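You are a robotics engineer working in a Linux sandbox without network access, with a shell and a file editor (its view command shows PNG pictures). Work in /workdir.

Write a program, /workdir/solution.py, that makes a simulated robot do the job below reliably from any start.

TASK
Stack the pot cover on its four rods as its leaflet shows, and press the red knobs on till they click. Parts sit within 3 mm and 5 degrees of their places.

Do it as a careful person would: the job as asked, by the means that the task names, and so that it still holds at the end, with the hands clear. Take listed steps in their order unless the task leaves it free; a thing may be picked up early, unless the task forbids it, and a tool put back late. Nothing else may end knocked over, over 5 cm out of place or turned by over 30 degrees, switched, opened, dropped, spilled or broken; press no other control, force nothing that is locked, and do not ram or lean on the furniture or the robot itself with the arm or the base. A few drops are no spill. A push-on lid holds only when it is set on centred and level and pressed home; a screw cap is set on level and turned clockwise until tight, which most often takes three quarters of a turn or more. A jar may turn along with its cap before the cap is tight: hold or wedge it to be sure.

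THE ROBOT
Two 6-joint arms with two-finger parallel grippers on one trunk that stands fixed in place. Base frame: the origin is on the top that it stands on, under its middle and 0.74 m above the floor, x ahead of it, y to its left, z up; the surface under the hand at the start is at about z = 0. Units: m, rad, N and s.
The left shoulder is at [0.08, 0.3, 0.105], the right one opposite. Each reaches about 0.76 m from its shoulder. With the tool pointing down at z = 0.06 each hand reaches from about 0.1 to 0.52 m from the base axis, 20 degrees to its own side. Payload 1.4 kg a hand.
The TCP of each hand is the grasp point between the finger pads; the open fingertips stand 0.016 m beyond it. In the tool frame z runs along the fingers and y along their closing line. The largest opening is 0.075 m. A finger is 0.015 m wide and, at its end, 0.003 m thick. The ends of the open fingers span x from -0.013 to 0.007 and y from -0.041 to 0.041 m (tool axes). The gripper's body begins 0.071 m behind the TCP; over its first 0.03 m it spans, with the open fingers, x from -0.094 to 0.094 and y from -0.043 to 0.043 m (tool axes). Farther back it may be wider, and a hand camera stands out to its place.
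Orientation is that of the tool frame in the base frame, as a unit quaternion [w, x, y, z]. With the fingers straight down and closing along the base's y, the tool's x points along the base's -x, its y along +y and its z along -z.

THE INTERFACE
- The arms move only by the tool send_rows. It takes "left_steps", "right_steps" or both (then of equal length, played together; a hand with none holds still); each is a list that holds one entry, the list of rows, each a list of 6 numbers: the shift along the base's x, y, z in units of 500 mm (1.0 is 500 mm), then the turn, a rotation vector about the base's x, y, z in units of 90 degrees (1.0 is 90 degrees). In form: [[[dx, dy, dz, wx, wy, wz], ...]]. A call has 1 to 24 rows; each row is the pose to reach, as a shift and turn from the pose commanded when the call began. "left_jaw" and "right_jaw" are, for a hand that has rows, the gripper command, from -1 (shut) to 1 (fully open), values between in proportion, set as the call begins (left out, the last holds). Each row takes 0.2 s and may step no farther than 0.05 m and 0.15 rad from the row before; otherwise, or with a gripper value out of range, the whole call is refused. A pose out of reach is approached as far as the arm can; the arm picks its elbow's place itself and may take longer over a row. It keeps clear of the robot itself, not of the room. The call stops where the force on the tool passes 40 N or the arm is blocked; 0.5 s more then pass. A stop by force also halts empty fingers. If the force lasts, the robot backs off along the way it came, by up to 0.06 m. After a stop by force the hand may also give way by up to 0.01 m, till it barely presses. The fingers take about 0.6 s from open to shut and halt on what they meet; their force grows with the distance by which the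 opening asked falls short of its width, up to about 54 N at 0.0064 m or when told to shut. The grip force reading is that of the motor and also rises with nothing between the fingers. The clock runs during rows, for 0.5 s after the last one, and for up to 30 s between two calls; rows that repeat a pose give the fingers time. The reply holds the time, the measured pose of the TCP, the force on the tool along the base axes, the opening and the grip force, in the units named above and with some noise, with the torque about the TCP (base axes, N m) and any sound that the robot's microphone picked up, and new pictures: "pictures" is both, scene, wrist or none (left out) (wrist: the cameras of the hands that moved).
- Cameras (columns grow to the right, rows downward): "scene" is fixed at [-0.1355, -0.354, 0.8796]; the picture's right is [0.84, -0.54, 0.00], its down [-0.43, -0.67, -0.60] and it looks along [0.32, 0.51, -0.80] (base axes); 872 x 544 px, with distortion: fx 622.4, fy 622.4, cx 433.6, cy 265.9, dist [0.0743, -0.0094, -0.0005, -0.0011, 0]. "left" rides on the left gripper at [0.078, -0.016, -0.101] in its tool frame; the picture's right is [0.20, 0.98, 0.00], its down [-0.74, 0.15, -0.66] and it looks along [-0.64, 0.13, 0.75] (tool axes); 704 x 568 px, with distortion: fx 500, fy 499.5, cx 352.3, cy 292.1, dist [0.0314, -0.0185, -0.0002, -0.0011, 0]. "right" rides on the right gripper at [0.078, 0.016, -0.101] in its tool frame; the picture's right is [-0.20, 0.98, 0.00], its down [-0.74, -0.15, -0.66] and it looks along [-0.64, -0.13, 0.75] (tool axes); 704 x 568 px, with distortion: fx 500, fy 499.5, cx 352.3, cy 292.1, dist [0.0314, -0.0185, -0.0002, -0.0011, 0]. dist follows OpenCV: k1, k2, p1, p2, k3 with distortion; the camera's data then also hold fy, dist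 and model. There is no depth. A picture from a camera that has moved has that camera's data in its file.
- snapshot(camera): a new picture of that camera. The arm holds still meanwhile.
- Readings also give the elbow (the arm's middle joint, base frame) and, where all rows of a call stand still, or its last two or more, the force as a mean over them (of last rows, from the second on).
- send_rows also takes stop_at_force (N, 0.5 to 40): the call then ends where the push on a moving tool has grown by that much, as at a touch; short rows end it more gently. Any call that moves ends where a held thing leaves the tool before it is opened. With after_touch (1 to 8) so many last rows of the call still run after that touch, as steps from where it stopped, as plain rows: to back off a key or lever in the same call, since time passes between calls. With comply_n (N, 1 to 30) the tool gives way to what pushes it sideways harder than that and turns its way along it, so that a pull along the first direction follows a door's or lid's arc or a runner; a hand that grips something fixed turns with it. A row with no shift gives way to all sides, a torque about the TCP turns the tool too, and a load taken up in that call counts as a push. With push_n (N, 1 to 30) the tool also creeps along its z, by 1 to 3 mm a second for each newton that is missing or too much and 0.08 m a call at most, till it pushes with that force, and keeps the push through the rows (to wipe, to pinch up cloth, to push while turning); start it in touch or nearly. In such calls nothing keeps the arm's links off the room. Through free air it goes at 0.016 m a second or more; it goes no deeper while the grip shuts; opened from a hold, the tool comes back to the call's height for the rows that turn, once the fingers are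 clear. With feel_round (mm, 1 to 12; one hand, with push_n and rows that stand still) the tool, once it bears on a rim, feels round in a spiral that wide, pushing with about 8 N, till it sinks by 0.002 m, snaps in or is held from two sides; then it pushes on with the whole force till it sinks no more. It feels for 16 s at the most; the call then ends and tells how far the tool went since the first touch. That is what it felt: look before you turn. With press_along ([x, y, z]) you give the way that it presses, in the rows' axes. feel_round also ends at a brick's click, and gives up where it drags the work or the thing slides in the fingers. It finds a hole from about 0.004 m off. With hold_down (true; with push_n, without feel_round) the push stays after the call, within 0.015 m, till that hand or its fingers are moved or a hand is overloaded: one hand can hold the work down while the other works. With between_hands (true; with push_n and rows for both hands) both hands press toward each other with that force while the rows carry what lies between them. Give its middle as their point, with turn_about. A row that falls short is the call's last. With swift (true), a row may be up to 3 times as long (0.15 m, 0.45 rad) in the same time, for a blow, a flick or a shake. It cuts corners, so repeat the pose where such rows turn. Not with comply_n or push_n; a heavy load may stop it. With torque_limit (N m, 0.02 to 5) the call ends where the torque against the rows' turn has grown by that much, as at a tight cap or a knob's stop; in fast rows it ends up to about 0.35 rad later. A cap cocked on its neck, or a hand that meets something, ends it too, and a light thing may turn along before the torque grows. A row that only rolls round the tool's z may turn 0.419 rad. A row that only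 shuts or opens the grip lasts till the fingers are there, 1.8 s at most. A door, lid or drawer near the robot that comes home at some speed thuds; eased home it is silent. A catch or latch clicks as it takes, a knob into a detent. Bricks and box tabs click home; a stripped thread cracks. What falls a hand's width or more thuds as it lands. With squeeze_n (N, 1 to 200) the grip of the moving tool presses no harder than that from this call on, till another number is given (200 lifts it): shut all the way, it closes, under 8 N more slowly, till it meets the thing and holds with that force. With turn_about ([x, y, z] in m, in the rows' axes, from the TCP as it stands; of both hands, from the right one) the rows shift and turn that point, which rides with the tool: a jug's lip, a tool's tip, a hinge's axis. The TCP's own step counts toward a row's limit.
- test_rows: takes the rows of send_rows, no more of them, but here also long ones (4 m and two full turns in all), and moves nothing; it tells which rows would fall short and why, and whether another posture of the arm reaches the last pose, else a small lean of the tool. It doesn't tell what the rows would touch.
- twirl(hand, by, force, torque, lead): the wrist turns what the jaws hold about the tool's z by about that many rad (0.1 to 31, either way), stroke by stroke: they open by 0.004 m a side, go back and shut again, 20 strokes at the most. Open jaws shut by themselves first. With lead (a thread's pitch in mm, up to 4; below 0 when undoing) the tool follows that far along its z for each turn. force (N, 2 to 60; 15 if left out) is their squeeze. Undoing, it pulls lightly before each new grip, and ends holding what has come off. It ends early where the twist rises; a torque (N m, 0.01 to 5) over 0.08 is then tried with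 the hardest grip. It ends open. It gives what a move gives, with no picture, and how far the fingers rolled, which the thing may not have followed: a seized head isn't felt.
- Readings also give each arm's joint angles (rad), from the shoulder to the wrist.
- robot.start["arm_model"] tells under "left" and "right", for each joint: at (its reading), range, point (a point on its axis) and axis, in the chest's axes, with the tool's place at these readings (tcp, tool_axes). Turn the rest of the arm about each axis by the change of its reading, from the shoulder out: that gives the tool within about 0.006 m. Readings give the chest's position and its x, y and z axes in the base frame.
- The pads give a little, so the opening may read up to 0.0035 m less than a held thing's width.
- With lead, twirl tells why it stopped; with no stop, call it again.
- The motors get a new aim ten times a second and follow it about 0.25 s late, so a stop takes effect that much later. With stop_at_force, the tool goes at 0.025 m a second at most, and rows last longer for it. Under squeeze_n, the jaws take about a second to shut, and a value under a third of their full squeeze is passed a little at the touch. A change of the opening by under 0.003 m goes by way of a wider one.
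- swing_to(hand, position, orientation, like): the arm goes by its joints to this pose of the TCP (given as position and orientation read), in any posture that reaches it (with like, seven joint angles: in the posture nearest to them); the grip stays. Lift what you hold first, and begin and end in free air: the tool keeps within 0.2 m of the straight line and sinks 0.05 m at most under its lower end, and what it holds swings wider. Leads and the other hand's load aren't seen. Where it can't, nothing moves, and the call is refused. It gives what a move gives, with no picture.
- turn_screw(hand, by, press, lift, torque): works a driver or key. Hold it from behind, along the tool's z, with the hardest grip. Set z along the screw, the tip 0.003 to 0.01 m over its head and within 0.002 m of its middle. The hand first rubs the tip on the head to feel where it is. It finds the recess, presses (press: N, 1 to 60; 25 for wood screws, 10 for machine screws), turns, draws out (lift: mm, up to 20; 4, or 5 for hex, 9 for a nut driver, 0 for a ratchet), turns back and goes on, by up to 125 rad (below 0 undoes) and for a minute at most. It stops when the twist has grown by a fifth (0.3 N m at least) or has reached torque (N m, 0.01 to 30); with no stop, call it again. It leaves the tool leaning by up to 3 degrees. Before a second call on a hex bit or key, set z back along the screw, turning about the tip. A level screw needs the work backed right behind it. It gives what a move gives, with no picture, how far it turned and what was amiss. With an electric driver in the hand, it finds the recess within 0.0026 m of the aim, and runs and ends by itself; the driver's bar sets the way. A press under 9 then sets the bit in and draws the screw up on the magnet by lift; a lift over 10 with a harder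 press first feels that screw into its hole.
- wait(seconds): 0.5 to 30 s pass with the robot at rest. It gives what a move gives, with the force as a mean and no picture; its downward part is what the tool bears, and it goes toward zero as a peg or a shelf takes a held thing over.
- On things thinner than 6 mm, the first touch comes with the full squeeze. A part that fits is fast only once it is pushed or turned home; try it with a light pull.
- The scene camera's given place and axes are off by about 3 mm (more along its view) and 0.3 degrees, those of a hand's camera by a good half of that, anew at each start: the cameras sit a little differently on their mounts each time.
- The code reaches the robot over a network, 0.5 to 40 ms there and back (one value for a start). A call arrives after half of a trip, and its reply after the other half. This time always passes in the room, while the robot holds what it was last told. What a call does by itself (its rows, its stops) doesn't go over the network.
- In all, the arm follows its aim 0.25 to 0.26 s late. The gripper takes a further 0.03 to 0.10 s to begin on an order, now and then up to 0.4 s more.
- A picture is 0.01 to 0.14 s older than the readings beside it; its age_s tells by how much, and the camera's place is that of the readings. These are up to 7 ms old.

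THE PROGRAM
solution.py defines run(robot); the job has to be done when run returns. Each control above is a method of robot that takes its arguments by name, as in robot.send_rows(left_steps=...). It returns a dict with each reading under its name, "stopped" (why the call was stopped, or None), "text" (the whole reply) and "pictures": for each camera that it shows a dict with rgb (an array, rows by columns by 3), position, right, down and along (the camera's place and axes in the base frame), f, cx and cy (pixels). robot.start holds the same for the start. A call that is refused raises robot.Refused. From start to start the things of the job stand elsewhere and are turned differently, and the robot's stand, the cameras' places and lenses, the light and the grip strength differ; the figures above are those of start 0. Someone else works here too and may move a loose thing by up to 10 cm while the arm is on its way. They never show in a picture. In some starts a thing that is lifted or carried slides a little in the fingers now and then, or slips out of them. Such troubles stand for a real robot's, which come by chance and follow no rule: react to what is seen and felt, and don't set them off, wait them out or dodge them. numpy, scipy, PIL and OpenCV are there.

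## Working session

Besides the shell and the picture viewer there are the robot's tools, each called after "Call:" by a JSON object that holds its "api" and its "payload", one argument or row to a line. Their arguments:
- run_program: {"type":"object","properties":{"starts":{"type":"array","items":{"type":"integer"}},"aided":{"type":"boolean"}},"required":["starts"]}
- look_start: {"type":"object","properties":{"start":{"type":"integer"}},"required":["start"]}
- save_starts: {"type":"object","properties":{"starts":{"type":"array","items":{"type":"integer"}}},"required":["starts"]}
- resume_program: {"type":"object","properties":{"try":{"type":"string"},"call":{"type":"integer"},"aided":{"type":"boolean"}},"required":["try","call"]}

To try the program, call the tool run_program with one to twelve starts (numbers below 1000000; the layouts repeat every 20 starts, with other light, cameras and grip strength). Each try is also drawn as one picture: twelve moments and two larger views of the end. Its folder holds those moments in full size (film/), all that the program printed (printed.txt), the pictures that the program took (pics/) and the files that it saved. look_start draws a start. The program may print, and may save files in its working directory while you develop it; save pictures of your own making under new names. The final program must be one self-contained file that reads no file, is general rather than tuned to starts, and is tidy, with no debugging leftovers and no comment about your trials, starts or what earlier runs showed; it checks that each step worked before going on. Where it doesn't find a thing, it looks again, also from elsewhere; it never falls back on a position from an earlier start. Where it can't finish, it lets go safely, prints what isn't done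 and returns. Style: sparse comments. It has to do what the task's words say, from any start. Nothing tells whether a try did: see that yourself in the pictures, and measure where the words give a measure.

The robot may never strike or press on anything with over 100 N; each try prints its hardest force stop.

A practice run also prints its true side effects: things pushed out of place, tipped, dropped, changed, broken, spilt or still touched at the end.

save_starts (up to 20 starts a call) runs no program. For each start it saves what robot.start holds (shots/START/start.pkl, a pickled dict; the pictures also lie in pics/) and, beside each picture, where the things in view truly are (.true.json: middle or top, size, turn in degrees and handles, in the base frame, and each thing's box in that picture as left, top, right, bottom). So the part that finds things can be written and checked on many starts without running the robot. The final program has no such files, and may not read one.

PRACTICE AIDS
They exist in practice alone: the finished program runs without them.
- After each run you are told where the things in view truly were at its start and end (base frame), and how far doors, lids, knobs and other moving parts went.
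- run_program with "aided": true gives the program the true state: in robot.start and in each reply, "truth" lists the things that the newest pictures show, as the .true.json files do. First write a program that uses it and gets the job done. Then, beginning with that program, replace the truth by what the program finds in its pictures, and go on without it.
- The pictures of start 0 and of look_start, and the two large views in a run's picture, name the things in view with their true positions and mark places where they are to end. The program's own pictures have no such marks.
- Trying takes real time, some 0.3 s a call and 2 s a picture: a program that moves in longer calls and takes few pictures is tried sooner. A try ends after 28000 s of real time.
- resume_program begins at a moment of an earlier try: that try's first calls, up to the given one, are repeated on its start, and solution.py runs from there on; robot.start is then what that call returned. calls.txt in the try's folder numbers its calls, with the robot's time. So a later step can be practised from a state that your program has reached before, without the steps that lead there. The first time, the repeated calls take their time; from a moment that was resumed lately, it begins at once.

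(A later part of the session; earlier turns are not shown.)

Call:
{"api": "run_program", "payload": {
  "starts": [70,71,72,73,75,77,78,79],
  "aided": true
}}

```text
start 70: the program ran to its end; ended at 690 s after 352 calls; force stops 0; side effects: none; picture: runs/019_start70/film.png
truly, at the start (base frame, m): yellow slat middle [0.395, 0.075, 0.027], turned 0.0 degrees; yellow slat middle [0.409, -0.48, 0.027], turned 65.0 degrees; blue slat middle [0.328, 0.165, 0.027], turned -25.0 degrees; blue slat middle [0.463, -0.197, 0.027], turned -97.0 degrees; white slat middle [0.346, -0.022, 0.027], turned 164.0 degrees; white slat middle [0.141, -0.373, 0.014], turned -108.0 degrees; post knob middle [0.216, 0.152, 0.026], turned 148.0 degrees; post knob middle [0.203, -0.067, 0.026], turned 82.0 degrees; post knob middle [0.141, -0.032, 0.013], turned 121.0 degrees; slat board middle [0.36, -0.15, 0.01], turned -90.0 degrees; pot cover floor middle [0.315, -0.15, 0.071], turned -90.0 degrees; pot cover leaflet middle [0.636, -0.152, 0.133], turned -90.0 degrees
truly, at the end (base frame, m): yellow slat middle [0.379, -0.15, 0.043], turned 90.0 degrees; yellow slat middle [0.251, -0.149, 0.043], turned 90.0 degrees; blue slat middle [0.316, -0.086, 0.073], turned 0.0 degrees; blue slat middle [0.315, -0.214, 0.073], turned 180.0 degrees; white slat middle [0.251, -0.149, 0.103], turned 90.0 degrees; white slat middle [0.379, -0.149, 0.103], turned 90.0 degrees; post knob middle [0.251, -0.085, 0.132], turned 161.0 degrees; post knob middle [0.379, -0.213, 0.132], turned -156.0 degrees; post knob middle [0.379, -0.085, 0.132], turned 178.0 degrees; post knob middle [0.251, -0.213, 0.132], turned 179.0 degrees; pot cover floor middle [0.315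, -0.149, 0.071], turned -90.0 degrees; slat board middle [0.36, -0.15, 0.01], turned -90.0 degrees
Trouble: the yellow slat has left the fingers.
Trouble: the yellow slat is not where it was seen.
Trouble: the white slat has left the fingers.
Trouble: the fingers met something on their way to the white slat.
Trouble: the white slat has left the fingers.
Trouble: the right arm stopped in row 3 (right hand): the held thing left the tool; the commanded pose is now the measured one.
Trouble: the knob has left the fingers.
The pot cover is stacked.
real 1205 waiting 884 sim 690 calls 352 views 96

start 71: the program ran to its end; ended at 615 s after 341 calls; force stops 0; side effects: none; picture: runs/019_start71/film.png
truly, at the start (base frame, m): yellow slat middle [0.414, 0.225, 0.027], turned -167.0 degrees; yellow slat middle [0.202, -0.155, 0.027], turned -23.0 degrees; blue slat middle [0.303, 0.404, 0.027], turned 86.0 degrees; blue slat middle [0.485, -0.078, 0.027], turned -79.0 degrees; white slat middle [0.47, 0.405, 0.027], turned -135.0 degrees; white slat middle [0.315, -0.301, 0.027], turned 9.0 degrees; post knob middle [0.249, 0.388, 0.026], turned -132.0 degrees; post knob middle [0.455, 0.136, 0.026], turned -56.0 degrees; post knob middle [0.176, 0.155, 0.014], turned -58.0 degrees; post knob middle [0.171, -0.088, 0.013], turned 102.0 degrees; slat board middle [0.36, 0.05, 0.01], turned -90.0 degrees; pot cover floor middle [0.315, 0.05, 0.071], turned -90.0 degrees; pot cover leaflet middle [0.639, 0.047, 0.133], turned -90.0 degrees
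truly, at the end (base frame, m): yellow slat middle [0.25, 0.05, 0.043], turned 90.0 degrees; yellow slat middle [0.379, 0.05, 0.043], turned -90.0 degrees; blue slat middle [0.314, 0.113, 0.073], turned 0.0 degrees; blue slat middle [0.315, -0.015, 0.073], turned 180.0 degrees; white slat middle [0.379, 0.05, 0.103], turned 90.0 degrees; white slat middle [0.25, 0.049, 0.103], turned 90.0 degrees; post knob middle [0.251, -0.014, 0.132], turned 152.0 degrees; post knob middle [0.379, 0.114, 0.132], turned -114.0 degrees; post knob middle [0.251, 0.114, 0.132], turned 14.0 degrees; post knob middle [0.379, -0.014, 0.132], turned -93.0 degrees; pot cover floor middle [0.315, 0.05, 0.071], turned -90.0 degrees
Trouble: the yellow slat does not go over the rod tips.
The pot cover is stacked.
real 1123 waiting 843 sim 615 calls 341 views 93

start 72: the program ran to its end; ended at 873 s after 414 calls; force stops 0; side effects: none; picture: runs/019_start72/film.png
truly, at the start (base frame, m): yellow slat middle [0.178, -0.039, 0.015], turned 92.0 degrees; yellow slat middle [0.462, -0.489, 0.027], turned -135.0 degrees; blue slat middle [0.458, 0.044, 0.027], turned -94.0 degrees; blue slat middle [0.427, -0.321, 0.027], turned 137.0 degrees; white slat middle [0.213, 0.181, 0.027], turned -177.0 degrees; white slat middle [0.247, -0.351, 0.027], turned -73.0 degrees; post knob middle [0.145, 0.114, 0.013], turned 171.0 degrees; post knob middle [0.174, -0.214, 0.014], turned -169.0 degrees; post knob middle [0.345, -0.494, 0.026], turned -47.0 degrees; post knob middle [0.166, -0.154, 0.014], turned 106.0 degrees; slat board middle [0.36, -0.15, 0.01], turned -90.0 degrees; pot cover floor middle [0.315, -0.15, 0.071], turned -90.0 degrees; pot cover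 leaflet middle [0.642, -0.174, 0.133], turned -90.0 degrees
truly, at the end (base frame, m): yellow slat middle [0.251, -0.15, 0.043], turned 90.0 degrees; yellow slat middle [0.378, -0.151, 0.043], turned -90.0 degrees; blue slat middle [0.315, -0.086, 0.073], turned 180.0 degrees; blue slat middle [0.314, -0.213, 0.073], turned 180.0 degrees; white slat middle [0.379, -0.15, 0.103], turned -90.0 degrees; white slat middle [0.25, -0.149, 0.103], turned 90.0 degrees; post knob middle [0.379, -0.086, 0.132], turned -130.0 degrees; post knob middle [0.379, -0.214, 0.132], turned 59.0 degrees; post knob middle [0.251, -0.086, 0.132], turned 74.0 degrees; post knob middle [0.251, -0.214, 0.132], turned 58.0 degrees; pot cover floor middle [0.315, -0.15, 0.071], turned -90.0 degrees; slat board middle [0.36, -0.15, 0.01], turned -90.0 degrees
Trouble: the yellow slat has left the fingers.
Trouble: the yellow slat is not where it was seen.
Trouble: the yellow slat does not seem to be home.
Trouble: something keeps the yellow slat from its seat.
Trouble: the yellow slat has left the fingers.
Trouble: the yellow slat has left the fingers.
Trouble: the yellow slat is not where it was seen.
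The pot cover is stacked.
real 1470 waiting 1058 sim 873 calls 414 views 121

start 73: the program ran to its end; ended at 468 s after 220 calls; force stops 1, the hardest at 46 N; side effects: none; picture: runs/019_start73/film.png
truly, at the start (base frame, m): yellow slat middle [0.395, 0.075, 0.027], turned 0.0 degrees; yellow slat middle [0.209, -0.303, 0.027], turned -2.0 degrees; blue slat middle [0.179, 0.158, 0.015], turned -88.0 degrees; blue slat middle [0.296, -0.473, 0.027], turned -157.0 degrees; white slat middle [0.395, 0.01, 0.027], turned 0.0 degrees; white slat middle [0.485, -0.457, 0.027], turned 160.0 degrees; post knob middle [0.161, 0.012, 0.014], turned 43.0 degrees; post knob middle [0.462, -0.078, 0.026], turned 12.0 degrees; post knob middle [0.439, -0.13, 0.026], turned -103.0 degrees; post knob middle [0.168, -0.193, 0.014], turned 129.0 degrees; slat board middle [0.36, -0.15, 0.01], turned -90.0 degrees; pot cover floor middle [0.315, -0.15, 0.071], turned -90.0 degrees; pot cover leaflet middle [0.647, -0.098, 0.133], turned -92.0 degrees
truly, at the end (base frame, m): yellow slat middle [0.248, -0.112, 0.048], turned 77.0 degrees; yellow slat middle [0.156, -0.514, 0.015], turned -90.0 degrees; blue slat middle [0.179, 0.158, 0.015], turned -88.0 degrees; blue slat middle [0.296, -0.473, 0.027], turned -157.0 degrees; white slat middle [0.395, 0.01, 0.027], turned 0.0 degrees; white slat middle [0.485, -0.457, 0.027], turned 160.0 degrees; post knob middle [0.161, 0.012, 0.014], turned 43.0 degrees; post knob middle [0.462, -0.078, 0.026], turned 12.0 degrees; post knob middle [0.439, -0.13, 0.026], turned -103.0 degrees; post knob middle [0.168, -0.193, 0.014], turned 129.0 degrees; pot cover floor middle [0.311, -0.127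, 0.077], turned -103.0 degrees; slat board middle [0.36, -0.15, 0.01], turned -90.0 degrees
Trouble: the yellow slat does not seem to be home.
Trouble: the yellow slat does not seem to be home.
Trouble: the yellow slat has shifted too far in the fingers.
Trouble: the floor of the cover has left its place.
Not done: still to be put on: yellow slat, blue slat, blue slat, white slat, white slat, knob, knob, knob, knob.
real 916 waiting 647 sim 468 calls 220 views 55

start 75: the program ran to its end; ended at 364 s after 146 calls; force stops 1, the hardest at 40 N; side effects: cover yellow2 is still touched; picture: runs/019_start75/film.png
truly, at the start (base frame, m): yellow slat middle [0.174, 0.458, 0.023], turned -122.0 degrees; yellow slat middle [0.434, -0.224, 0.027], turned -115.0 degrees; blue slat middle [0.353, 0.497, 0.027], turned 25.0 degrees; white slat middle [0.337, -0.012, 0.027], turned -7.0 degrees; white slat middle [0.434, -0.102, 0.027], turned -175.0 degrees; post knob middle [0.414, 0.313, 0.026], turned -101.0 degrees; post knob middle [0.332, 0.329, 0.026], turned 116.0 degrees; post knob middle [0.161, -0.089, 0.014], turned 176.0 degrees; post knob middle [0.448, 0.041, 0.026], turned 74.0 degrees; slat board middle [0.36, 0.15, 0.01], turned -90.0 degrees; pot cover floor middle [0.315, 0.15, 0.071], turned -90.0 degrees; pot cover leaflet middle [0.631, 0.184, 0.133], turned -90.0 degrees
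truly, at the end (base frame, m): yellow slat middle [0.174, 0.458, 0.023], turned -122.0 degrees; yellow slat middle [0.195, 0.43, 0.205], turned 46.0 degrees; blue slat middle [0.353, 0.497, 0.027], turned 25.0 degrees; blue slat middle [0.278, -0.171, 0.027], turned 10.0 degrees; white slat middle [0.366, -0.044, 0.027], turned 4.0 degrees; white slat middle [0.434, -0.102, 0.027], turned -175.0 degrees; post knob middle [0.414, 0.313, 0.026], turned -100.0 degrees; post knob middle [0.332, 0.329, 0.026], turned 116.0 degrees; post knob middle [0.161, -0.089, 0.014], turned 176.0 degrees; slat board middle [0.36, 0.15, 0.01], turned -90.0 degrees; pot cover floor middle [0.254, 0.075, 0.079], turned -85.0 degrees
Trouble: the yellow slat has shifted too far in the fingers.
Trouble: the yellow slat has left the fingers.
Trouble: the yellow slat has shifted too far in the fingers.
Trouble: the left arm stopped in row 3 (left hand): the force on the tool passed its limit at 40 N (the readings are from after the stop); the commanded pose is now the measured one.
Trouble: the place for the yellow slat does not suit any more.
Trouble: no place was found to lay the yellow slat down.
Trouble: no place was found to lay the yellow slat down.
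Trouble: no place was found to lay the yellow slat down.
Trouble: no place was found to lay the yellow slat down.
Trouble: no place was found to lay the yellow slat down.
Trouble: no place was found to lay the yellow slat down.
Trouble: no place was found to lay the yellow slat down.
Trouble: no place was found to lay the yellow slat down.
Trouble: no place was found to lay the yellow slat down.
Trouble: no place was found to lay the yellow slat down.
Trouble: no place was found to lay the yellow slat down.
Trouble: no place was found to lay the yellow slat down.
Trouble: no place was found to lay the yellow slat down.
Trouble: no place was found to lay the yellow slat down.
Trouble: no place was found to lay the yellow slat down.
Trouble: no place was found to lay the yellow slat down.
Trouble: no place was found to lay the yellow slat down.
Not done: still to be put on: yellow slat, yellow slat, blue slat, blue slat, white slat, white slat, knob, knob, knob, knob.
real 793 waiting 498 sim 364 calls 146 views 47

start 77: the program ran to its end; ended at 965 s after 453 calls; force stops 0; side effects: none; picture: runs/019_start77/film.png
truly, at the start (base frame, m): yellow slat middle [0.461, 0.134, 0.027], turned 100.0 degrees; yellow slat middle [0.415, -0.501, 0.027], turned -102.0 degrees; blue slat middle [0.336, 0.181, 0.027], turned -24.0 degrees; blue slat middle [0.395, -0.31, 0.027], turned 0.0 degrees; white slat middle [0.395, 0.01, 0.027], turned 0.0 degrees; white slat middle [0.172, -0.466, 0.023], turned -121.0 degrees; post knob middle [0.129, -0.034, 0.012], turned 49.0 degrees; post knob middle [0.168, 0.087, 0.014], turned -156.0 degrees; post knob middle [0.287, -0.486, 0.026], turned -83.0 degrees; post knob middle [0.184, -0.334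, 0.014], turned 27.0 degrees; slat board middle [0.36, -0.15, 0.01], turned -90.0 degrees; pot cover floor middle [0.315, -0.15, 0.071], turned -90.0 degrees; pot cover leaflet middle [0.641, -0.12, 0.133], turned -92.0 degrees
truly, at the end (base frame, m): yellow slat middle [0.378, -0.15, 0.043], turned 90.0 degrees; yellow slat middle [0.25, -0.15, 0.043], turned 90.0 degrees; blue slat middle [0.316, -0.086, 0.073], turned 0.0 degrees; blue slat middle [0.314, -0.214, 0.073], turned 0.0 degrees; white slat middle [0.251, -0.15, 0.103], turned -91.0 degrees; white slat middle [0.379, -0.15, 0.103], turned 90.0 degrees; post knob middle [0.251, -0.214, 0.132], turned 92.0 degrees; post knob middle [0.379, -0.086, 0.132], turned -72.0 degrees; post knob middle [0.251, -0.086, 0.132], turned 43.0 degrees; post knob middle [0.379, -0.214, 0.132], turned -5.0 degrees; pot cover floor middle [0.315, -0.15, 0.071], turned -90.0 degrees; slat board middle [0.36, -0.15, 0.01], turned -90.0 degrees
Trouble: the blue slat has left the fingers.
Trouble: the blue slat is not where it was seen.
Trouble: the blue slat is not where it was seen.
Trouble: the blue slat is not where it was seen.
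Trouble: the blue slat is not where it was seen.
Trouble: no blue slat was found.
Trouble: the blue slat is not where it was seen.
Trouble: the blue slat has left the fingers.
Trouble: the white slat has left the fingers.
The pot cover is stacked.
real 1543 waiting 1122 sim 964 calls 453 views 127

start 78: the program ran to its end; ended at 780 s after 313 calls; force stops 0; side effects: none; picture: runs/019_start78/film.png
truly, at the start (base frame, m): yellow slat middle [0.395, 0.175, 0.027], turned 0.0 degrees; yellow slat middle [0.166, -0.128, 0.022], turned -120.0 degrees; blue slat middle [0.302, 0.286, 0.027], turned -155.0 degrees; blue slat middle [0.468, -0.275, 0.027], turned -100.0 degrees; white slat middle [0.484, 0.041, 0.027], turned 96.0 degrees; white slat middle [0.311, -0.424, 0.027], turned -164.0 degrees; post knob middle [0.163, 0.155, 0.014], turned 100.0 degrees; post knob middle [0.416, 0.249, 0.026], turned -4.0 degrees; post knob middle [0.165, 0.113, 0.013], turned -30.0 degrees; post knob middle [0.285, -0.354, 0.026], turned 87.0 degrees; slat board middle [0.36, -0.05, 0.01], turned -90.0 degrees; pot cover floor middle [0.315, -0.05, 0.071], turned -90.0 degrees; pot cover leaflet middle [0.638, -0.038, 0.133], turned -92.0 degrees
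truly, at the end (base frame, m): yellow slat middle [0.227, -0.097, 0.053], turned -60.0 degrees; yellow slat middle [0.254, -0.084, 0.05], turned -60.0 degrees; blue slat middle [0.302, 0.286, 0.027], turned -155.0 degrees; blue slat middle [0.468, -0.275, 0.027], turned -100.0 degrees; white slat middle [0.484, 0.041, 0.027], turned 96.0 degrees; white slat middle [0.311, -0.424, 0.027], turned -164.0 degrees; post knob middle [0.163, 0.155, 0.014], turned 100.0 degrees; post knob middle [0.416, 0.249, 0.026], turned -4.0 degrees; post knob middle [0.165, 0.113, 0.013], turned -30.0 degrees; post knob middle [0.285, -0.354, 0.026], turned 87.0 degrees; pot cover floor middle [0.281, -0.064, 0.077], turned -77.0 degrees
Trouble: the yellow slat has left the fingers.
Trouble: the yellow slat does not seem to be home.
Trouble: the fingers met something on their way to the yellow slat.
Trouble: the yellow slat met something on its way down.
Trouble: the yellow slat has left the fingers.
Trouble: the yellow slat is not where it was seen.
Trouble: the yellow slat is not where it was seen.
Trouble: the yellow slat does not seem to be home.
Trouble: the yellow slat is no longer where it was seen.
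Trouble: the fingers met something on their way to the yellow slat.
Trouble: the fingers met something on their way to the yellow slat.
Trouble: the yellow slat is not where it was seen.
Trouble: the yellow slat is no longer where it was seen.
Trouble: the left arm fell short.
Trouble: the yellow slat is not where it was seen.
Trouble: the yellow slat is not where it was seen.
Not done: still to be put on: yellow slat, blue slat, blue slat, white slat, white slat, knob, knob, knob, knob.
real 1376 waiting 959 sim 780 calls 313 views 85

start 79: the program ran to its end; ended at 638 s after 323 calls; force stops 0; side effects: none; picture: runs/019_start79/film.png
truly, at the start (base frame, m): yellow slat middle [0.441, 0.235, 0.027], turned -121.0 degrees; yellow slat middle [0.196, -0.284, 0.027], turned 120.0 degrees; blue slat middle [0.296, 0.296, 0.027], turned -149.0 degrees; blue slat middle [0.382, -0.359, 0.027], turned -7.0 degrees; white slat middle [0.42, 0.093, 0.027], turned 20.0 degrees; white slat middle [0.369, -0.219, 0.027], turned 126.0 degrees; post knob middle [0.125, 0.184, 0.013], turned 82.0 degrees; post knob middle [0.183, -0.142, 0.018], turned -6.0 degrees; post knob middle [0.457, -0.101, 0.026], turned 147.0 degrees; post knob middle [0.205, -0.023, 0.026], turned 18.0 degrees; slat board middle [0.36, -0.05, 0.01], turned -90.0 degrees; pot cover floor middle [0.315, -0.05, 0.071], turned -90.0 degrees; pot cover leaflet middle [0.646, -0.099, 0.133], turned -88.0 degrees
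truly, at the end (base frame, m): yellow slat middle [0.25, -0.05, 0.043], turned 90.0 degrees; yellow slat middle [0.379, -0.05, 0.043], turned -90.0 degrees; blue slat middle [0.316, 0.015, 0.073], turned 180.0 degrees; blue slat middle [0.315, -0.114, 0.073], turned 0.0 degrees; white slat middle [0.378, -0.05, 0.103], turned 90.0 degrees; white slat middle [0.252, -0.051, 0.103], turned -90.0 degrees; post knob middle [0.379, 0.014, 0.132], turned 35.0 degrees; post knob middle [0.379, -0.114, 0.132], turned -147.0 degrees; post knob middle [0.251, 0.014, 0.132], turned 153.0 degrees; post knob middle [0.251, -0.114, 0.132], turned 123.0 degrees
Trouble: the blue slat has left the fingers.
Trouble: the blue slat has left the fingers.
Trouble: the blue slat has left the fingers.
The pot cover is stacked.
real 1120 waiting 841 sim 638 calls 323 views 88
```

```bash
cd /workdir; grep -v "    found\|settle\|at grasp\|gripped" runs/019_start73/trace.txt | cut -c1-140 | head -120
```

```text
[1 t=0] floor [ 0.3175 -0.1463  0.    ] [237]
[6 t=16]   look 0 left True 0.77 [ -4.    2.    1.6   2.6 -17.7   9.8]
[9 t=29]   look 1 left True 0.75 [ 2.5 -1.4 -5.3  9.7  7.8  2. ]
[12 t=41]   look 2 left True 0.76 [ 0.6 -1.7  0.6  4.3 -4.8  1.7]
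[15 t=50]   look 3 left True 0.8 [ 0.6  0.5 -0.2 -0.8  2.  -1.2]
[18 t=63]   look 4 right True 0.72 [ 11.2  -2.8   3.4  28.6  41.  -77.2]
[21 t=76]   look 5 right True 0.81 [  4.2  -1.1  -0.8 -17.7  -2.2  -3.4]
[23 t=84]   look 6 right True 0.81 [ 0.4  1.1 -0.9  0.1  3.7 -2.4]
[26 t=98]   look 7 right True 0.83 [-0.3 -0.2  0.8  1.6 -5.4 -1.6]
[26 t=98] plan ('right', 'yellow [397.1  78.   26.9] yaw 0 tilt 0 m 0.65 s 0.43', 'seat', 'lean', 31, array([ 0.6,  0. , 12.7]), 1.9, array(
[28 t=105]   look 8 right True 0.68 [-1.3  0.4 -1.1 -1.9 -0.1  0.7]
[28 t=105] plan ('right', 'yellow [398.   78.2  27. ] yaw -0 tilt 0 m 0.92 s 1.78', 'seat', 'lean', 24, array([-0.3,  0. , 13.2]), 0.9, arra
[30 t=111]   look 9 right False nan [0. 0. 0. 0. 0. 0.]
[30 t=111]   pre-grasp 0.9478 0.4362 [-1.1  1.7  0.9  0.5 -1.1  4.9]
[33 t=115]   ease [-0.   0.2 -1.8 -5.   1.  -3.2] [0.7 0.6 1.8]
[37 t=122]   in hand 0.8538 0.6168 [-2.2  0.2 -1.8  5.2 -9.3 12.7]
[37 t=122]   look 10 right True 0.8 [ 0.6 -0.2  0.3 -2.9 -1.  -1.1]
[39 t=125]   in hand 0.8396 0.6168 [ 0.  -0.  -0.   1.3 -0.1  0.2]
[39 t=125]   look 11 right True 0.74 [ 0.3 -0.2 -0.  -1.3 -0.5 -0.9]
[41 t=127]   in hand 0.8403 0.6168 [ 0.  -0.  -0.   0.1 -0.3 -0.4]
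[41 t=127]   look 12 right True 0.81 [ 0.   0.1 -0.  -1.4  0.   0.3]
[43 t=129]   ease [-0.2 -0.8  0.2 -5.5  1.2 -1.6] [0.1 1.8 0.5]
[44 t=133]   ease [-0.7  0.2 -1.1 -2.9  0.2 -0.6] [-0.2  0.3  2.6]
[47 t=137]   look 13 right True 0.76 [ 0.  -0.3  0.1  0.1 -0.3 -1.8]
[47 t=137]   on rods 0.9063 0.2632 1.0 [ 0.  -0.   0.4  5.9 -1.2  2.4]
[47 t=137] plan ('right', 'yellow [ 212.3 -301.    27. ] yaw -3 tilt 0 m 0.83 s 0.78', 'relay', 'lean', -10, array([10.8,  0. ,  7.6]), 1.3,
[49 t=144]   look 14 right True 0.81 [ 0.  -0.2 -0.1  1.1  0.6 -0.7]
[49 t=144] plan ('right', 'yellow [ 212.7 -300.1   26.8] yaw -2 tilt 0 m 0.88 s 1.31', 'relay', 'lean', -10, array([10.8,  0. ,  7.6]), 1.2,
[51 t=152]   look 15 right False nan [0. 0. 0. 0. 0. 0.]
[51 t=152]   pre-grasp 0.9536 0.6623 [-1.4 -0.4  1.8 -3.   2.9  2.6]
[53 t=155]   ease [ 0.2 -0.5  0.6  2.1 -1.8 -3.7] [ 0.9 -1.3  1.6]
[57 t=160]   in hand 0.8655 0.3879 [ 0.3 -0.   0.  -0.1 -1.1  3. ]
[57 t=160]   look 16 right False nan [0. 0. 0. 0. 0. 0.]
[59 t=165]    stopped: stopped in row 4 (right hand): the force on the tool changed by as much as was asked; the commanded pose now lies on 
[59 t=165]   ease [ 0.4  0.5 -2.9  0.7 -1.5 -0.9] [1.  0.2 1.7]
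[60 t=166]   ease [ 0.4  0.6 -2.4  0.7 -1.5 -0.9] [-0.2  1.   7. ]
[62 t=168] plan ('right', 'yellow [ 280. -330.   27.] yaw 15 tilt 0 m 0.88 s 0.40', 'seat', 'lean', 19, array([-1.1,  0. , 13.5]), 0.2, arra
[64 t=171]   look 17 right True 0.83 [0.2 0.6 0.1 1.3 1.  0.9]
[64 t=171] plan ('right', 'yellow [ 281.  -329.4   26.8] yaw 15 tilt 0 m 0.88 s 1.85', 'seat', 'lean', 19, array([-1.1,  0. , 13.5]), 0.2, a
[66 t=177]   look 18 right True 0.75 [-0.5  0.4  0.2 -1.3  1.7 -0.3]
[66 t=177]   pre-grasp 0.9809 0.4702 [-0.5  0.   0.9 -2.5 -1.2  0.5]
[68 t=180]   ease [ 0.6 -0.5 -0.9  2.8  5.4  4. ] [0.2 0.5 2. ]
[72 t=188]   in hand 0.8436 0.5241 [-0.4  0.  -0.   1.7  4.1 -1.3]
[72 t=188]   look 19 right True 0.88 [ 0.   0.9 -0.  -0.7  0.9  2.3]
[74 t=191]   in hand 0.8562 0.5241 [ 0.1  0.  -0.2  1.9  1.3  0.1]
[74 t=191]   look 20 right True 0.88 [ 0.  -0.1 -0.1 -1.4  0.9 -1. ]
[76 t=193]   in hand 0.8332 0.5181 [-0.1 -0.   0.2 -1.2 -1.3 -0.1]
[76 t=193]   look 21 right True 0.89 [-0.1 -0.   0.1 -0.6  0.4 -0.4]
[79 t=195] INJECTED DROP yellow [ 387.  -146.3  150.6] yaw 96 tilt 6 m 0.00 s 0.00
[83 t=199]   in hand 0.4391 0.5482 [  3.2  -0.6  19.8   0.5 156.   -1.7]
[83 t=199]   look 22 right True 0.47 [ 0.  -0.1  0.  -1.3 -0.9 -0. ]
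[84 t=204]   short [  6.1   0.5   2.1   3.6 -23.8  -2.9]
[86 t=206]   in hand 0.4926 0.5576 [  3.4  -0.7  19.9   5.8 161.5  -2.2]
[86 t=206]   look 23 right False 0.27 [0. 0. 0. 0. 0. 0.]
[88 t=212]   in hand 0.528 0.5241 [ -1.5   0.3  -0.5  -2.5 -38.1  -7.8]
[88 t=212]   look 24 right True 0.54 [ 0.2 -0.7  0.   0.1 -2.4 -3.4]
[90 t=219]   ease [-5.2 -1.4 -3.  -1.9 32.7 -3.6] [3.8 0.1 3.9]
[91 t=220]   ease [-4.9 -0.7  0.3 -2.3 18.9 -3.1] [4.2 0.2 1.9]
[92 t=222]    stopped: stopped in row 4 (right hand): the force on the tool changed by as much as was asked; the commanded pose now lies on 
[92 t=222]   ease [ -6.8   0.5 -68.6  -2.8  38.7  10. ] [-4.4 -0.9  0.3]
[93 t=223]    stopped: stopped in row 2 (right hand): the force on the tool changed by as much as was asked; the commanded pose now lies on 
[93 t=223]   ease [ -8.1   1.2 -68.4  -5.9  49.1   9.2] [-1.5  0.5  2.3]
[94 t=224]   in hand 0.7051 0.521 [  -1.3    0.3   -2.7   -0.6 -156.2    5.6]
[94 t=224]   look 25 right True 0.49 [ 0.1 -0.5  0.1  0.3 -1.4 -3.2]
[99 t=233]   ease [ -3.1  -3.   -3.4 -17.4  19.7   3. ] [ 3.2 -0.1  5. ]
[100 t=234]   ease [ -2.8  -2.8  -2.4 -16.2  17.    2.6] [ 3.2  0.  10.6]
[101 t=234]   in hand 0.7745 0.494 [ -0.6   0.1  -0.9  -2.6 -56.    6.4]
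[101 t=234]   look 26 right False 0.11 [0. 0. 0. 0. 0. 0.]
[106 t=240]   ease [-1.6 -1.1 -2.5 -4.6 12.8 -3. ] [ 8.1  4.7 12.3]
[109 t=246]   look 27 right False 0.42 [0. 0. 0. 0. 0. 0.]
[109 t=246]   on rods 0.2644 0.2857 0.74707687 [ 0.2 -0.1 13.7 -2.8  1.  -1.2]
[109 t=246] TROUBLE the yellow slat does not seem to be home
[111 t=249]   look 28 right False 0.33 [0. 0. 0. 0. 0. 0.]
[111 t=249]   on rods 0.1813 0.8553 0.7644369 [-0.2  0.1  0.1  1.3 -2.2  0.5]
[113 t=257]   look 29 right False 0.24 [0. 0. 0. 0. 0. 0.]
[113 t=257]   on rods 0.1671 0.8533 0.82315016 [ 0.3 -0.2 -0.3 -2.   3.2 -1.1]
[113 t=257] rescue yellow [ 379.3 -156.5   57. ] yaw 80 tilt 0 m 0.70 s 1.57 None
[113 t=257] plan None
[115 t=265]   look 30 right False 0.32 [0. 0. 0. 0. 0. 0.]
[115 t=265] rescue yellow [ 378.7 -155.6   42.9] yaw 80 tilt 0 m 0.74 s 1.38 2.7228
[115 t=265] plan ('right', 'yellow [ 378.7 -155.6   42.9] yaw 80 tilt 0 m 0.74 s 1.38', 'seat', 'lean', 19, array([13.1,  0. ,  8.6]), 2.7, 
[117 t=274]   look 31 right False 0.35 [0. 0. 0. 0. 0. 0.]
[117 t=274]   pre-grasp 0.4716 0.4013 [ 0.1  0.   0.7  4.3 -3.   0.9]
[119 t=277]   ease [ 0.5 -0.5 -0.3  3.   1.4 -2.3] [3.6 0.5 1.9]
[123 t=282]   in hand 0.8522 0.3832 [ -2.6   0.1  -4.2  -0.2 -59.3  -0.3]
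[123 t=282]   look 32 right True 0.49 [ 0.1 -0.1 -0.   0.1 -0.2 -0.6]
[125 t=286]   in hand 0.8387 0.3855 [-0.  -0.   0.1 -0.2 -0.7 -0.2]
[125 t=286]   look 33 right True 0.53 [-0.   0.  -0.3 -0.6  0.6 -0.3]
[127 t=288]   in hand 0.8392 0.3855 [-0.  -0.   0.  -0.6 -0.5  0.2]
[127 t=288]   look 34 right True 0.53 [ 0.1 -0.1  0.3  1.1 -0.9  0.2]
[132 t=293]   ease [-1.   2.6  1.6 20.9  4.6  6.2] [-0.3 -2.5  9.3]
[133 t=295]    stopped: stopped in row 4 (right hand): the force on the tool changed by as much as was asked; the commanded pose now lies on
[133 t=295]   ease [ -0.8  11.9 -61.8  57.7  19.   14. ] [-4.7 -1.9 -0.3]
[134 t=296]    stopped: stopped in row 2 (right hand): the force on the tool changed by as much as was asked; the commanded pose now lies on
[134 t=296]   ease [ -1.   12.5 -62.   59.1  15.7  19.9] [-5.1 -2.5 -1.5]
[135 t=296]   in hand 0.5639 0.3494 [   9.6    0.1  -11.1    2.2 -404.4    3.6]
[135 t=296]   look 35 right True 0.42 [ 0.3 -0.4 -0.1 -0.8 -0.9 -2.5]
[140 t=306]    stopped: stopped in row 3 (right hand): the force on the tool changed by as much as was asked; the commanded pose now lies on
[140 t=306]   ease [  0.9  11.1 -79.2  55.2  12.7  -6.3] [-3.2 -2.7  0.3]
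[141 t=307]    stopped: stopped in row 2 (right hand): the force on the tool changed by as much as was asked; the commanded pose now lies on
[141 t=307]   ease [  1.3  15.5 -79.2  80.   21.8 -12.7] [-4.2 -3.2  0.6]
[142 t=309]    stopped: stopped in row 4 (right hand): the force on the tool changed by as much as was asked; the commanded pose now lies on
[142 t=309]   ease [  1.4  20.6 -60.7 117.4  27.1 -16.7] [-3.3 -2.9 -1. ]
[143 t=310]   in hand 0.7915 0.3377 [ -14.7   -0.1   21.4    2.1 -660.9    1.3]
[143 t=310]   look 36 right False 0.27 [0. 0. 0. 0. 0. 0.]
[144 t=314]    NOTE: right hand out of reach, approached as far as the arm can: row 4 (row 4: joint 4 at its end (1 is at the shoulder); sho
[145 t=314]    NOTE: right hand out of reach, approached as far as the arm can: row 1 (row 1: joint 4 at its end (1 is at the shoulder); sho
[146 t=315]    NOTE: right hand out of reach, approached as far as the arm can: row 2 (row 2: joint 4 at its end (1 is at the shoulder); sho
[147 t=316]    NOTE: right hand out of reach, approached as far as the arm can: row 1 (row 1: joint 4 at its end (1 is at the shoulder); sho
[148 t=317]    NOTE: right hand out of reach, approached as far as the arm can: row 2 (row 2: joint 4 at its end (1 is at the shoulder); sho
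[148 t=317]   ease [  -3.    18.6  -57.  -244.8   80.   -49.3] [-1.3  0.2 33.2]
[149 t=318]    NOTE: right hand out of reach, approached as far as the arm can: row 2 (row 2: joint 4 at its end (1 is at the shoulder); sho
[149 t=318]    stopped: stopped in row 2 (right hand): the force on the tool passed its limit at 46 N (the readings are from after the stop)
[149 t=318]   ease [  -4.8   25.4  -69.3 -182.9  133.5  -74.8] [ 1.2  4.2 14. ]
[150 t=319]    NOTE: right hand out of reach, approached as far as the arm can: row 1 (row 1: joint 4 at its end (1 is at the shoulder); sho
[150 t=319]   ease [  -4.6   25.2  -69.2 -184.4  132.4  -74.2] [ 0.6  2.2 12.3]
[151 t=319]   in hand 0.8668 0.3444 [-0.1 -0.   0.   0.5 -1.1  0.1]
[151 t=319]   look 37 right False 0.1 [0. 0. 0. 0. 0. 0.]
[152 t=320]    NOTE: right hand out of reach, approached as far as the arm can: row 1 (row 1: joint 4 at its end (1 is at the shoulder); sho
[153 t=321]    NOTE: right hand out of reach, approached as far as the arm can: row 1 (row 1: joint 4 at its end (1 is at the shoulder); sho
```

```bash
cd /workdir; grep -v "    found\|settle\|at grasp\|gripped" runs/019_start75/trace.txt | cut -c1-140 | sed -n 8,75p
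```

```text
[23 t=83]   look 6 right True 0.78 [ 1.2 -0.4  0.4 -0.9 -1.7 -1.1]
[26 t=92]   look 7 right True 0.76 [ 0.6 -0.5  0.1 -1.4  2.4  1.2]
[26 t=92] plan ('right', 'yellow [ 434.6 -226.5   27.1] yaw 67 tilt 0 m 0.80 s 0.59', 'seat', 'lean', 31, array([ 0.6,  0. , 12.7]), 1.8, ar
[28 t=101]   look 8 right True 0.89 [-0.2 -1.8 -1.3  3.2  0.5 -3.2]
[28 t=101] plan ('right', 'yellow [ 430.7 -228.4   27.1] yaw 65 tilt 0 m 0.88 s 1.76', 'seat', 'lean', 31, array([ 0.6,  0. , 12.7]), 1.0, a
[30 t=108]   look 9 right True 0.7 [-0.3  0.5  0.5 -1.3 -0.8 -1.5]
[30 t=108]   pre-grasp 0.7915 0.4575 [-0.5 -0.3  0.2  1.  -2.6 -1.4]
[32 t=111]   ease [ 0.  -0.5  0.4 -1.3 -2.5  2.9] [-0.1  0.4  2.4]
[36 t=117]   in hand 0.8862 0.6886 [-0.5  0.2  0.7  0.9 -0.5 -2. ]
[36 t=117]   look 10 right True 0.77 [ 0.3  0.2  0.7 -3.8 -0.5  0.8]
[38 t=121]   in hand 0.8833 0.6886 [ 0.   0.  -0.   0.3  0.1  0. ]
[38 t=121]   look 11 right True 0.77 [ 0.1 -0.1  0.3 -2.1 -0.6 -0.1]
[40 t=122]   in hand 0.8791 0.6886 [0.  0.  0.  0.2 0.  0. ]
[40 t=122]   look 12 right True 0.77 [-0.1 -0.  -0.  -2.4 -0.3  0.4]
[40 t=122] INJECTED DROP yellow [255.8 146.8 149. ] yaw 96 tilt 1 m 0.00 s 0.00
[44 t=127]   in hand 0.822 0.6988 [  3.6   0.2  11.  -17.5 131.5   6.4]
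[44 t=127]   look 13 right True 0.45 [ 0.1 -0.2  0.1 -0.3 -0.2 -0.4]
[44 t=127] TROUBLE the yellow slat has shifted too far in the fingers
[46 t=131]   in hand 0.892 0.6988 [ 0.   0.1 -0.  -4.6  0.3  3.5]
[46 t=131]   look 14 right True 0.43 [-0.1 -0.1  0.1 -0.2 -0.1 -0. ]
[48 t=135]   in hand 0.843 0.6988 [ 0.  -0.1  0.   2.   0.3  1.4]
[48 t=135]   look 15 right False 0.32 [0. 0. 0. 0. 0. 0.]
[50 t=145]   ease [-0.2 -1.3 -1.   0.4 -1.1 -3. ] [-1.6 -4.1  4.6]
[52 t=147] plan ('left', 'yellow [160.  30.  15.] yaw 90 tilt 0 m 0.88 s 0.40', 'seat', 'lean', 24, array([-0.3,  0. , 13.2]), 0.6, array([2
[55 t=158]   look 16 left False 0.28 [0. 0. 0. 0. 0. 0.]
[55 t=158] plan ('left', 'yellow [159.9  30.1  15.1] yaw 90 tilt 0 m 0.80 s 1.69', 'seat', 'lean', 24, array([-0.3,  0. , 13.2]), -0.0, arra
[57 t=166]   look 17 left False nan [0. 0. 0. 0. 0. 0.]
[57 t=166]   pre-grasp 0.8228 0.4967 [ 0.   0.5  0.3 -0.4  0.5  1.2]
[59 t=169]   ease [ 0.2  0.1 -0.5  0.3  0.9  5.6] [-0.2 -0.2  1.1]
[62 t=174] INJECTED DROP yellow [220.2  84.6 191.9] yaw -91 tilt 4 m 0.00 s 0.00
[63 t=175]    sound: heard thud
[64 t=176] TROUBLE the yellow slat has left the fingers
[66 t=180] plan ('left', 'yellow [161.1  74.8  14.9] yaw 86 tilt 0 m 0.87 s 0.23', 'seat', 'lean', 24, array([-0.3,  0. , 13.2]), -0.1, arra
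[68 t=192]   look 19 left False 0.34 [0. 0. 0. 0. 0. 0.]
[68 t=192] plan ('left', 'yellow [162.2  74.   14.9] yaw 85 tilt 0 m 0.81 s 1.71', 'seat', 'lean', 24, array([-0.3,  0. , 13.2]), 0.0, array
[70 t=201]   look 20 left False 0.4 [0. 0. 0. 0. 0. 0.]
[70 t=201]   pre-grasp 0.8264 0.4837 [-1.4  0.3  0.8 -0.5 -5.2 -4. ]
[72 t=205]   ease [ 1.   0.9 -1.2 -1.3 -2.5  2.5] [0.  0.9 1.4]
[76 t=210]   in hand 0.6969 0.5904 [-0.3 -0.2  0.6 -5.8 -2.6  2.8]
[76 t=210]   look 21 left True 0.54 [-0.1  0.4  0.   0.6 -1.   0.4]
[78 t=214]   in hand 0.6671 0.5904 [ 0.1 -0.  -0.1 -1.2  0.4  0.7]
[78 t=214]   look 22 left True 0.47 [-0.1 -0.1  0.1  0.6 -0.1 -0.5]
[80 t=219]   in hand 0.7015 0.5904 [-0.  -0.  -0.   0.7 -3.7 -0.3]
[80 t=219]   look 23 left True 0.46 [-0.1 -0.   0.2 -0.6 -1.7  0.4]
[84 t=223]    stopped: stopped in row 2 (left hand): the force on the tool changed by as much as was asked; the commanded pose now lies on t
[84 t=223]   ease [  0.2   2.4 -26.   22.5   9.   -0.9] [ 0.5  2.3 13. ]
[85 t=224]   short [-1.6  2.5 -5.1 10.   9.4  1.6]
[88 t=226]   in hand 0.6122 0.6228 [ 0.3 -0.1 -0.6  8.7 32.6 -1.2]
[88 t=226]   look 24 left True 0.46 [-0.2  0.   0.   0.6 -0.8  0.2]
[90 t=232]   in hand 0.624 0.6446 [-0.4  0.   0.5  2.3  6.6 -0.7]
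[90 t=232]   look 25 left True 0.47 [-0.1  0.1  0.2 -0.2 -1.   0.6]
[95 t=241]    stopped: stopped in row 3 (left hand): the force on the tool changed by as much as was asked; the commanded pose now lies on t
[95 t=241]   ease [  0.7   3.9 -18.4  25.5   9.6   4.7] [-3.1  2.1  1.5]
[96 t=242]    stopped: stopped in row 2 (left hand): the force on the tool changed by as much as was asked; the commanded pose now lies on t
[96 t=242]   ease [  0.6   4.9 -18.8  23.9  -1.3   8.1] [-2.3  2.1 -0.5]
[98 t=244]   short [-0.9  2.4 -1.8 30.6 11.9 14.5]
[100 t=245]   in hand 0.6762 0.7083 [  1.3   0.   -1.7   3.6 169.8   3. ]
[100 t=245]   look 26 left True 0.5 [-0.1 -0.  -0.   2.2  1.4  1. ]
[100 t=245] TROUBLE the yellow slat has shifted too far in the fingers
[102 t=251]   in hand 0.68 0.7083 [-0.  -0.   0.   1.2 -0.1  0.1]
[102 t=251]   look 27 left True 0.51 [-0.1 -0.  -0.   1.8  1.3  0.5]
[103 t=255]   short [  22.7  -45.9   52.7 -256.4 -150.2  -15.1]
[104 t=256]    stopped: stopped in row 3 (left hand): the force on the tool passed its limit at 40 N (the readings are from after the stop);
[104 t=256]   short [  26.7  -61.    64.9 -325.1 -180.5  -40.4]
[105 t=257] TROUBLE the left arm stopped in row 3 (left hand): the force on the tool passed its limit at 40 N (the readings are from after t
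[107 t=259]   in hand 0.36 0.6954 [ 2.4 -1.7 -7.1 -3.8 10.6  1.9]
[107 t=259]   look 28 left False nan [0. 0. 0. 0. 0. 0.]
[108 t=267]   short [ -8.7  10.9 -17.2 -50.2  74.1   8.2]
```

```bash
cd /workdir; grep -v "    found\|settle\|at grasp\|gripped\|stopped" runs/019_start78/trace.txt | cut -c1-140 | sed -n 10,100p
```

```text
[24 t=90] plan ('left', 'yellow [ 159.5 -118.5   22.1] yaw 61 tilt 8 m 0.87 s 1.33', 'seat', 'lean', 24, array([-0.3,  0. , 13.2]), 0.5, arr
[27 t=108]   look 8 left True 0.84 [-0.5 -0.3  0.3  2.5 -1.  -3.1]
[27 t=108] plan ('left', 'yellow [ 159.4 -119.3   22.1] yaw 61 tilt 8 m 0.78 s 1.69', 'seat', 'lean', 24, array([-0.3,  0. , 13.2]), -0.1, a
[29 t=112]   look 9 left False nan [0. 0. 0. 0. 0. 0.]
[29 t=112]   pre-grasp 0.8123 0.4934 [ 0.   0.3  1.1  4.3 -1.3  1.8]
[31 t=115]   ease [ 0.2 -0.1 -0.1 -4.1 -3.3  0.8] [-2.1  5.5 -0.2]
[35 t=121]   in hand 0.7227 0.5808 [-0.5 -0.1  0.6 -3.  -1.3 -0.6]
[35 t=121]   look 10 left True 0.84 [ 0.8  0.7 -0.1  0.8 -1.7  3.8]
[37 t=124]   in hand 0.7303 0.5808 [-0.  -0.1  0.   0.4  0.6  0.4]
[37 t=124]   look 11 left True 0.81 [-0.2 -0.1 -0.1  1.9  0.3 -0.6]
[39 t=126]   in hand 0.7079 0.5808 [ 0.  -0.  -0.   0.2  0.1 -0.1]
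[39 t=126]   look 12 left True 0.8 [-0.  -0.2  0.   1.3 -0.2 -0.5]
[40 t=127] INJECTED DROP yellow [258.8 -37.  150.9] yaw -75 tilt 0 m 0.00 s 0.00
[41 t=128]    sound: heard thud
[42 t=129] TROUBLE the yellow slat has left the fingers
[45 t=132]   look 13 left True 0.71 [ 1.2  0.1 -0.   0.2 -0.6  5. ]
[45 t=132]   on rods 0.291 0.8487 0.5475547 [-0.2  0.1 -1.   1.   0.2  1.9]
[47 t=138]   look 14 left True 0.79 [ 0.5  0.3 -0.   1.   0.1  2.8]
[47 t=138]   on rods 0.323 0.8366 0.55075383 [-0.5  0.3 -0.6 -1.1  1.7 -0.4]
[49 t=147] rescue yellow [259.9 -38.1  42.9] yaw 104 tilt 0 m 0.82 s 1.34 1.0697
[49 t=147] plan ('left', 'yellow [259.9 -38.1  42.9] yaw 104 tilt 0 m 0.82 s 1.34', 'seat', 'lean', 24, array([-0.3,  0. , 13.2]), 1.1, arra
[51 t=156]   look 16 left True 0.78 [-0.8 -0.5 -0.   1.3 -0.6 -1.5]
[51 t=156] rescue yellow [259.5 -37.8  42.8] yaw 104 tilt 0 m 0.80 s 1.45 1.0514
[51 t=156] plan ('left', 'yellow [259.5 -37.8  42.8] yaw 104 tilt 0 m 0.80 s 1.45', 'seat', 'lean', 24, array([-0.3,  0. , 13.2]), 1.1, arra
[53 t=162]   look 17 left True 0.8 [ 0.2  0.2  0.2 -0.4  0.1  0.8]
[53 t=162]   pre-grasp 0.7836 0.4013 [-0.1  0.3  0.7  2.   1.3  0.4]
[55 t=166]   ease [-0.9 -2.1  0.8 -0.4  0.3 -0.9] [ 1.2 -3.5  0.6]
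[59 t=171]   in hand 0.7091 0.6145 [-0.2  0.  -0.1 -1.2 -4.5 -3.8]
[59 t=171]   look 18 left True 0.84 [ 0.6  0.8  0.1 -0.3 -1.1  2.7]
[61 t=175]   in hand 0.7374 0.6145 [ 0.1 -0.  -0.1 -0.8  0.6  0.7]
[61 t=175]   look 19 left True 0.89 [-0.2 -0.1  0.1  0.3  0.3  0.1]
[63 t=176]   in hand 0.6868 0.6084 [ 0.1 -0.  -0.1 -0.7  0.5  0.5]
[63 t=176]   look 20 left True 0.89 [-0.2 -0.5  0.1  0.   0.3 -0.5]
[64 t=180]   ease [ 0.  -0.8  0.2 -0.1 -1.8  2.1] [ 5.3 -5.7  3.1]
[65 t=184]   ease [-0.2 -0.7 -0.5 -0.3 -2.5 -1.3] [ 2.2 -1.6  3.7]
[68 t=188]   look 21 left True 0.72 [ 0.2 -0.2 -0.2  0.5  0.4  0.7]
[68 t=188]   on rods 0.8704 0.2987 1.0 [-0.4  0.1  0.6 -1.5  1.6 -1.5]
[68 t=188] plan ('left', 'yellow [385.5 186.9  28.6] yaw 0 tilt 5 m 0.71 s 0.97', 'seat', 'lean', 24, array([-0.3,  0. , 13.2]), -0.1, array
[70 t=192]   look 22 left False nan [0. 0. 0. 0. 0. 0.]
[70 t=192] plan ('left', 'yellow [385.4 186.9  26.9] yaw 0 tilt 0 m 0.93 s 1.72', 'seat', 'lean', 24, array([-0.3,  0. , 13.2]), -0.4, array
[72 t=198]   look 23 left False nan [0. 0. 0. 0. 0. 0.]
[72 t=198]   pre-grasp 0.8647 0.4902 [-0.1  0.6  1.3  1.4  1.4  0.7]
[74 t=201]   ease [-0.6 -0.7 -1.1 -1.8  1.7 -6.7] [-0.2  1.   1.6]
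[78 t=208]   in hand 0.7744 0.5663 [-0.3 -0.   2.1 -0.6  5.5 -0.1]
[78 t=208]   look 24 left True 0.92 [-0.   0.3 -0.   0.2 -0.1  1. ]
[80 t=211]   in hand 0.7505 0.5663 [-0.   0.   0.1  0.7 -0.3 -0.1]
[80 t=211]   look 25 left True 0.89 [-0.5 -0.4 -0.2  1.   0.7 -1.7]
[82 t=215]   in hand 0.7699 0.5663 [-0.   0.   0.   0.6  0.3 -0.5]
[82 t=215]   look 26 left True 0.87 [-0.2 -0.1 -0.1  0.8  0.7 -0.7]
[84 t=216] INJECTED DROP yellow [249.6 -39.7 150.2] yaw -95 tilt 0 m 0.00 s 0.00
[88 t=220]   in hand 0.5149 0.5928 [  4.7  -0.   15.    6.  136.    0.7]
[88 t=220]   look 27 left True 0.53 [ 0.   0.1 -0.   1.1  0.3  1.3]
[90 t=227]   in hand 0.5617 0.5928 [ 0.3 -0.2 -0.4  5.2  3.9 -1.2]
[90 t=227]   look 28 left True 0.62 [-0.2 -0.1 -0.   0.3  0.3 -0.5]
[92 t=232]   in hand 0.6152 0.6061 [ 0.3  0.  -0.2  1.6 17.2 -4.2]
[92 t=232]   look 29 left True 0.51 [-0.1  0.   0.1 -1.1 -0.2  0.2]
[97 t=241]   ease [ 0.1  2.7 -2.2 11.5 -9.2  1.1] [ 0.2 -3.2  6.3]
[98 t=246]   ease [-5.1  4.3 -7.9 34.8 28.4 -0.6] [-2.1  4.  -0.5]
[99 t=247]   ease [-4.4  5.6 -6.4 25.2 22.9  1.7] [-1.2  5.9  8.2]
[100 t=248]   ease [-3.1  6.3 -5.1 29.1 16.   5.9] [-1.2  7.5 16.8]
[101 t=249]   in hand 0.6549 0.6485 [ 0.8  0.  -1.4 -1.9 48.   0. ]
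[101 t=249]   look 30 left False 0.2 [0. 0. 0. 0. 0. 0.]
[106 t=257]   ease [ 0.6  1.2 -8.7 11.6 -6.1 -1.6] [-1.8  2.7  0.2]
[107 t=258]   ease [ 0.8  1.6 -8.8 10.1 -9.2  0.7] [-1.6  2.2 -0.7]
[108 t=258]   in hand 0.7457 0.6606 [ 0.8 -0.  -0.9 -1.1 29.3  0.3]
[108 t=258]   look 31 left False 0.19 [0. 0. 0. 0. 0. 0.]
[113 t=265]   ease [ 0.1  1.6 -9.  22.5 -2.4  7. ] [-2.6  1.8  0. ]
[114 t=266]   ease [-1.2  4.  -8.8 25.6 -0.7  4.3] [-1.1  1.6  1.1]
[115 t=267]   ease [-1.2  4.2 -7.3 26.6  3.1  4.7] [-2.5  6.6 10.9]
[116 t=268]   in hand 0.6928 0.6766 [ 0.6 -0.1 -0.2  2.2 48.7 -2.2]
[116 t=268]   look 32 left False 0.19 [0. 0. 0. 0. 0. 0.]
[120 t=273]   ease [  1.8   1.1  -8.9  15.8 -11.6   4.1] [-0.4  1.4  2.4]
[121 t=274]   ease [-0.3  2.5 -6.9 22.7 -3.9 -2.5] [-1.3  3.4 13.2]
[122 t=275]   ease [ 0.   3.3 -5.  22.9 -7.7  1.4] [-0.6  7.2 20.2]
[123 t=276]   in hand 0.6589 0.6689 [ 0.6 -0.1 -0.3  2.5 46.5 -3. ]
[123 t=276]   look 33 left False 0.2 [0. 0. 0. 0. 0. 0.]
[130 t=288]   look 34 left False 0.27 [0. 0. 0. 0. 0. 0.]
[130 t=288]   on rods 0.6362 0.2303 1.0 [0.4 0.1 6.3 9.9 3.5 0.3]
[130 t=288] TROUBLE the yellow slat does not seem to be home
[132 t=292]   look 35 left False 0.22 [0. 0. 0. 0. 0. 0.]
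[132 t=292]   on rods 0.4614 0.7829 0.91799307 [-1.   0.4  7.6  5.7 27.5 -4.2]
[134 t=300]   ease [  4.8   8.4 -12.4  38.3 -24.1  11.8] [ 2.9 -3.1  0.4]
[135 t=302]   ease [  4.7   9.4  -9.2  49.2 -21.1  18.2] [-0.4  1.2  0.9]
[136 t=303]   ease [  3.    7.8  -7.3  41.  -20.3  13. ] [-2.   2.2 12. ]
[136 t=303] TROUBLE the fingers met something on their way to the yellow slat
[139 t=308]   look 36 left False 0.19 [0. 0. 0. 0. 0. 0.]
[139 t=308]   on rods 0.2372 0.7908 0.77995455 [ -0.   -0.2   7.9   9.2 -11.7  -2. ]
[141 t=316]   look 37 left False 0.18 [0. 0. 0. 0. 0. 0.]
[141 t=316]   on rods 0.1985 0.6645 0.8656184 [ 0.   0.2  7.1  7.9 -1.1  1.4]
[141 t=316] rescue yellow [336.3 -36.   44.2] yaw 83 tilt 4 m 0.74 s 1.02 None
[141 t=316] plan None
```

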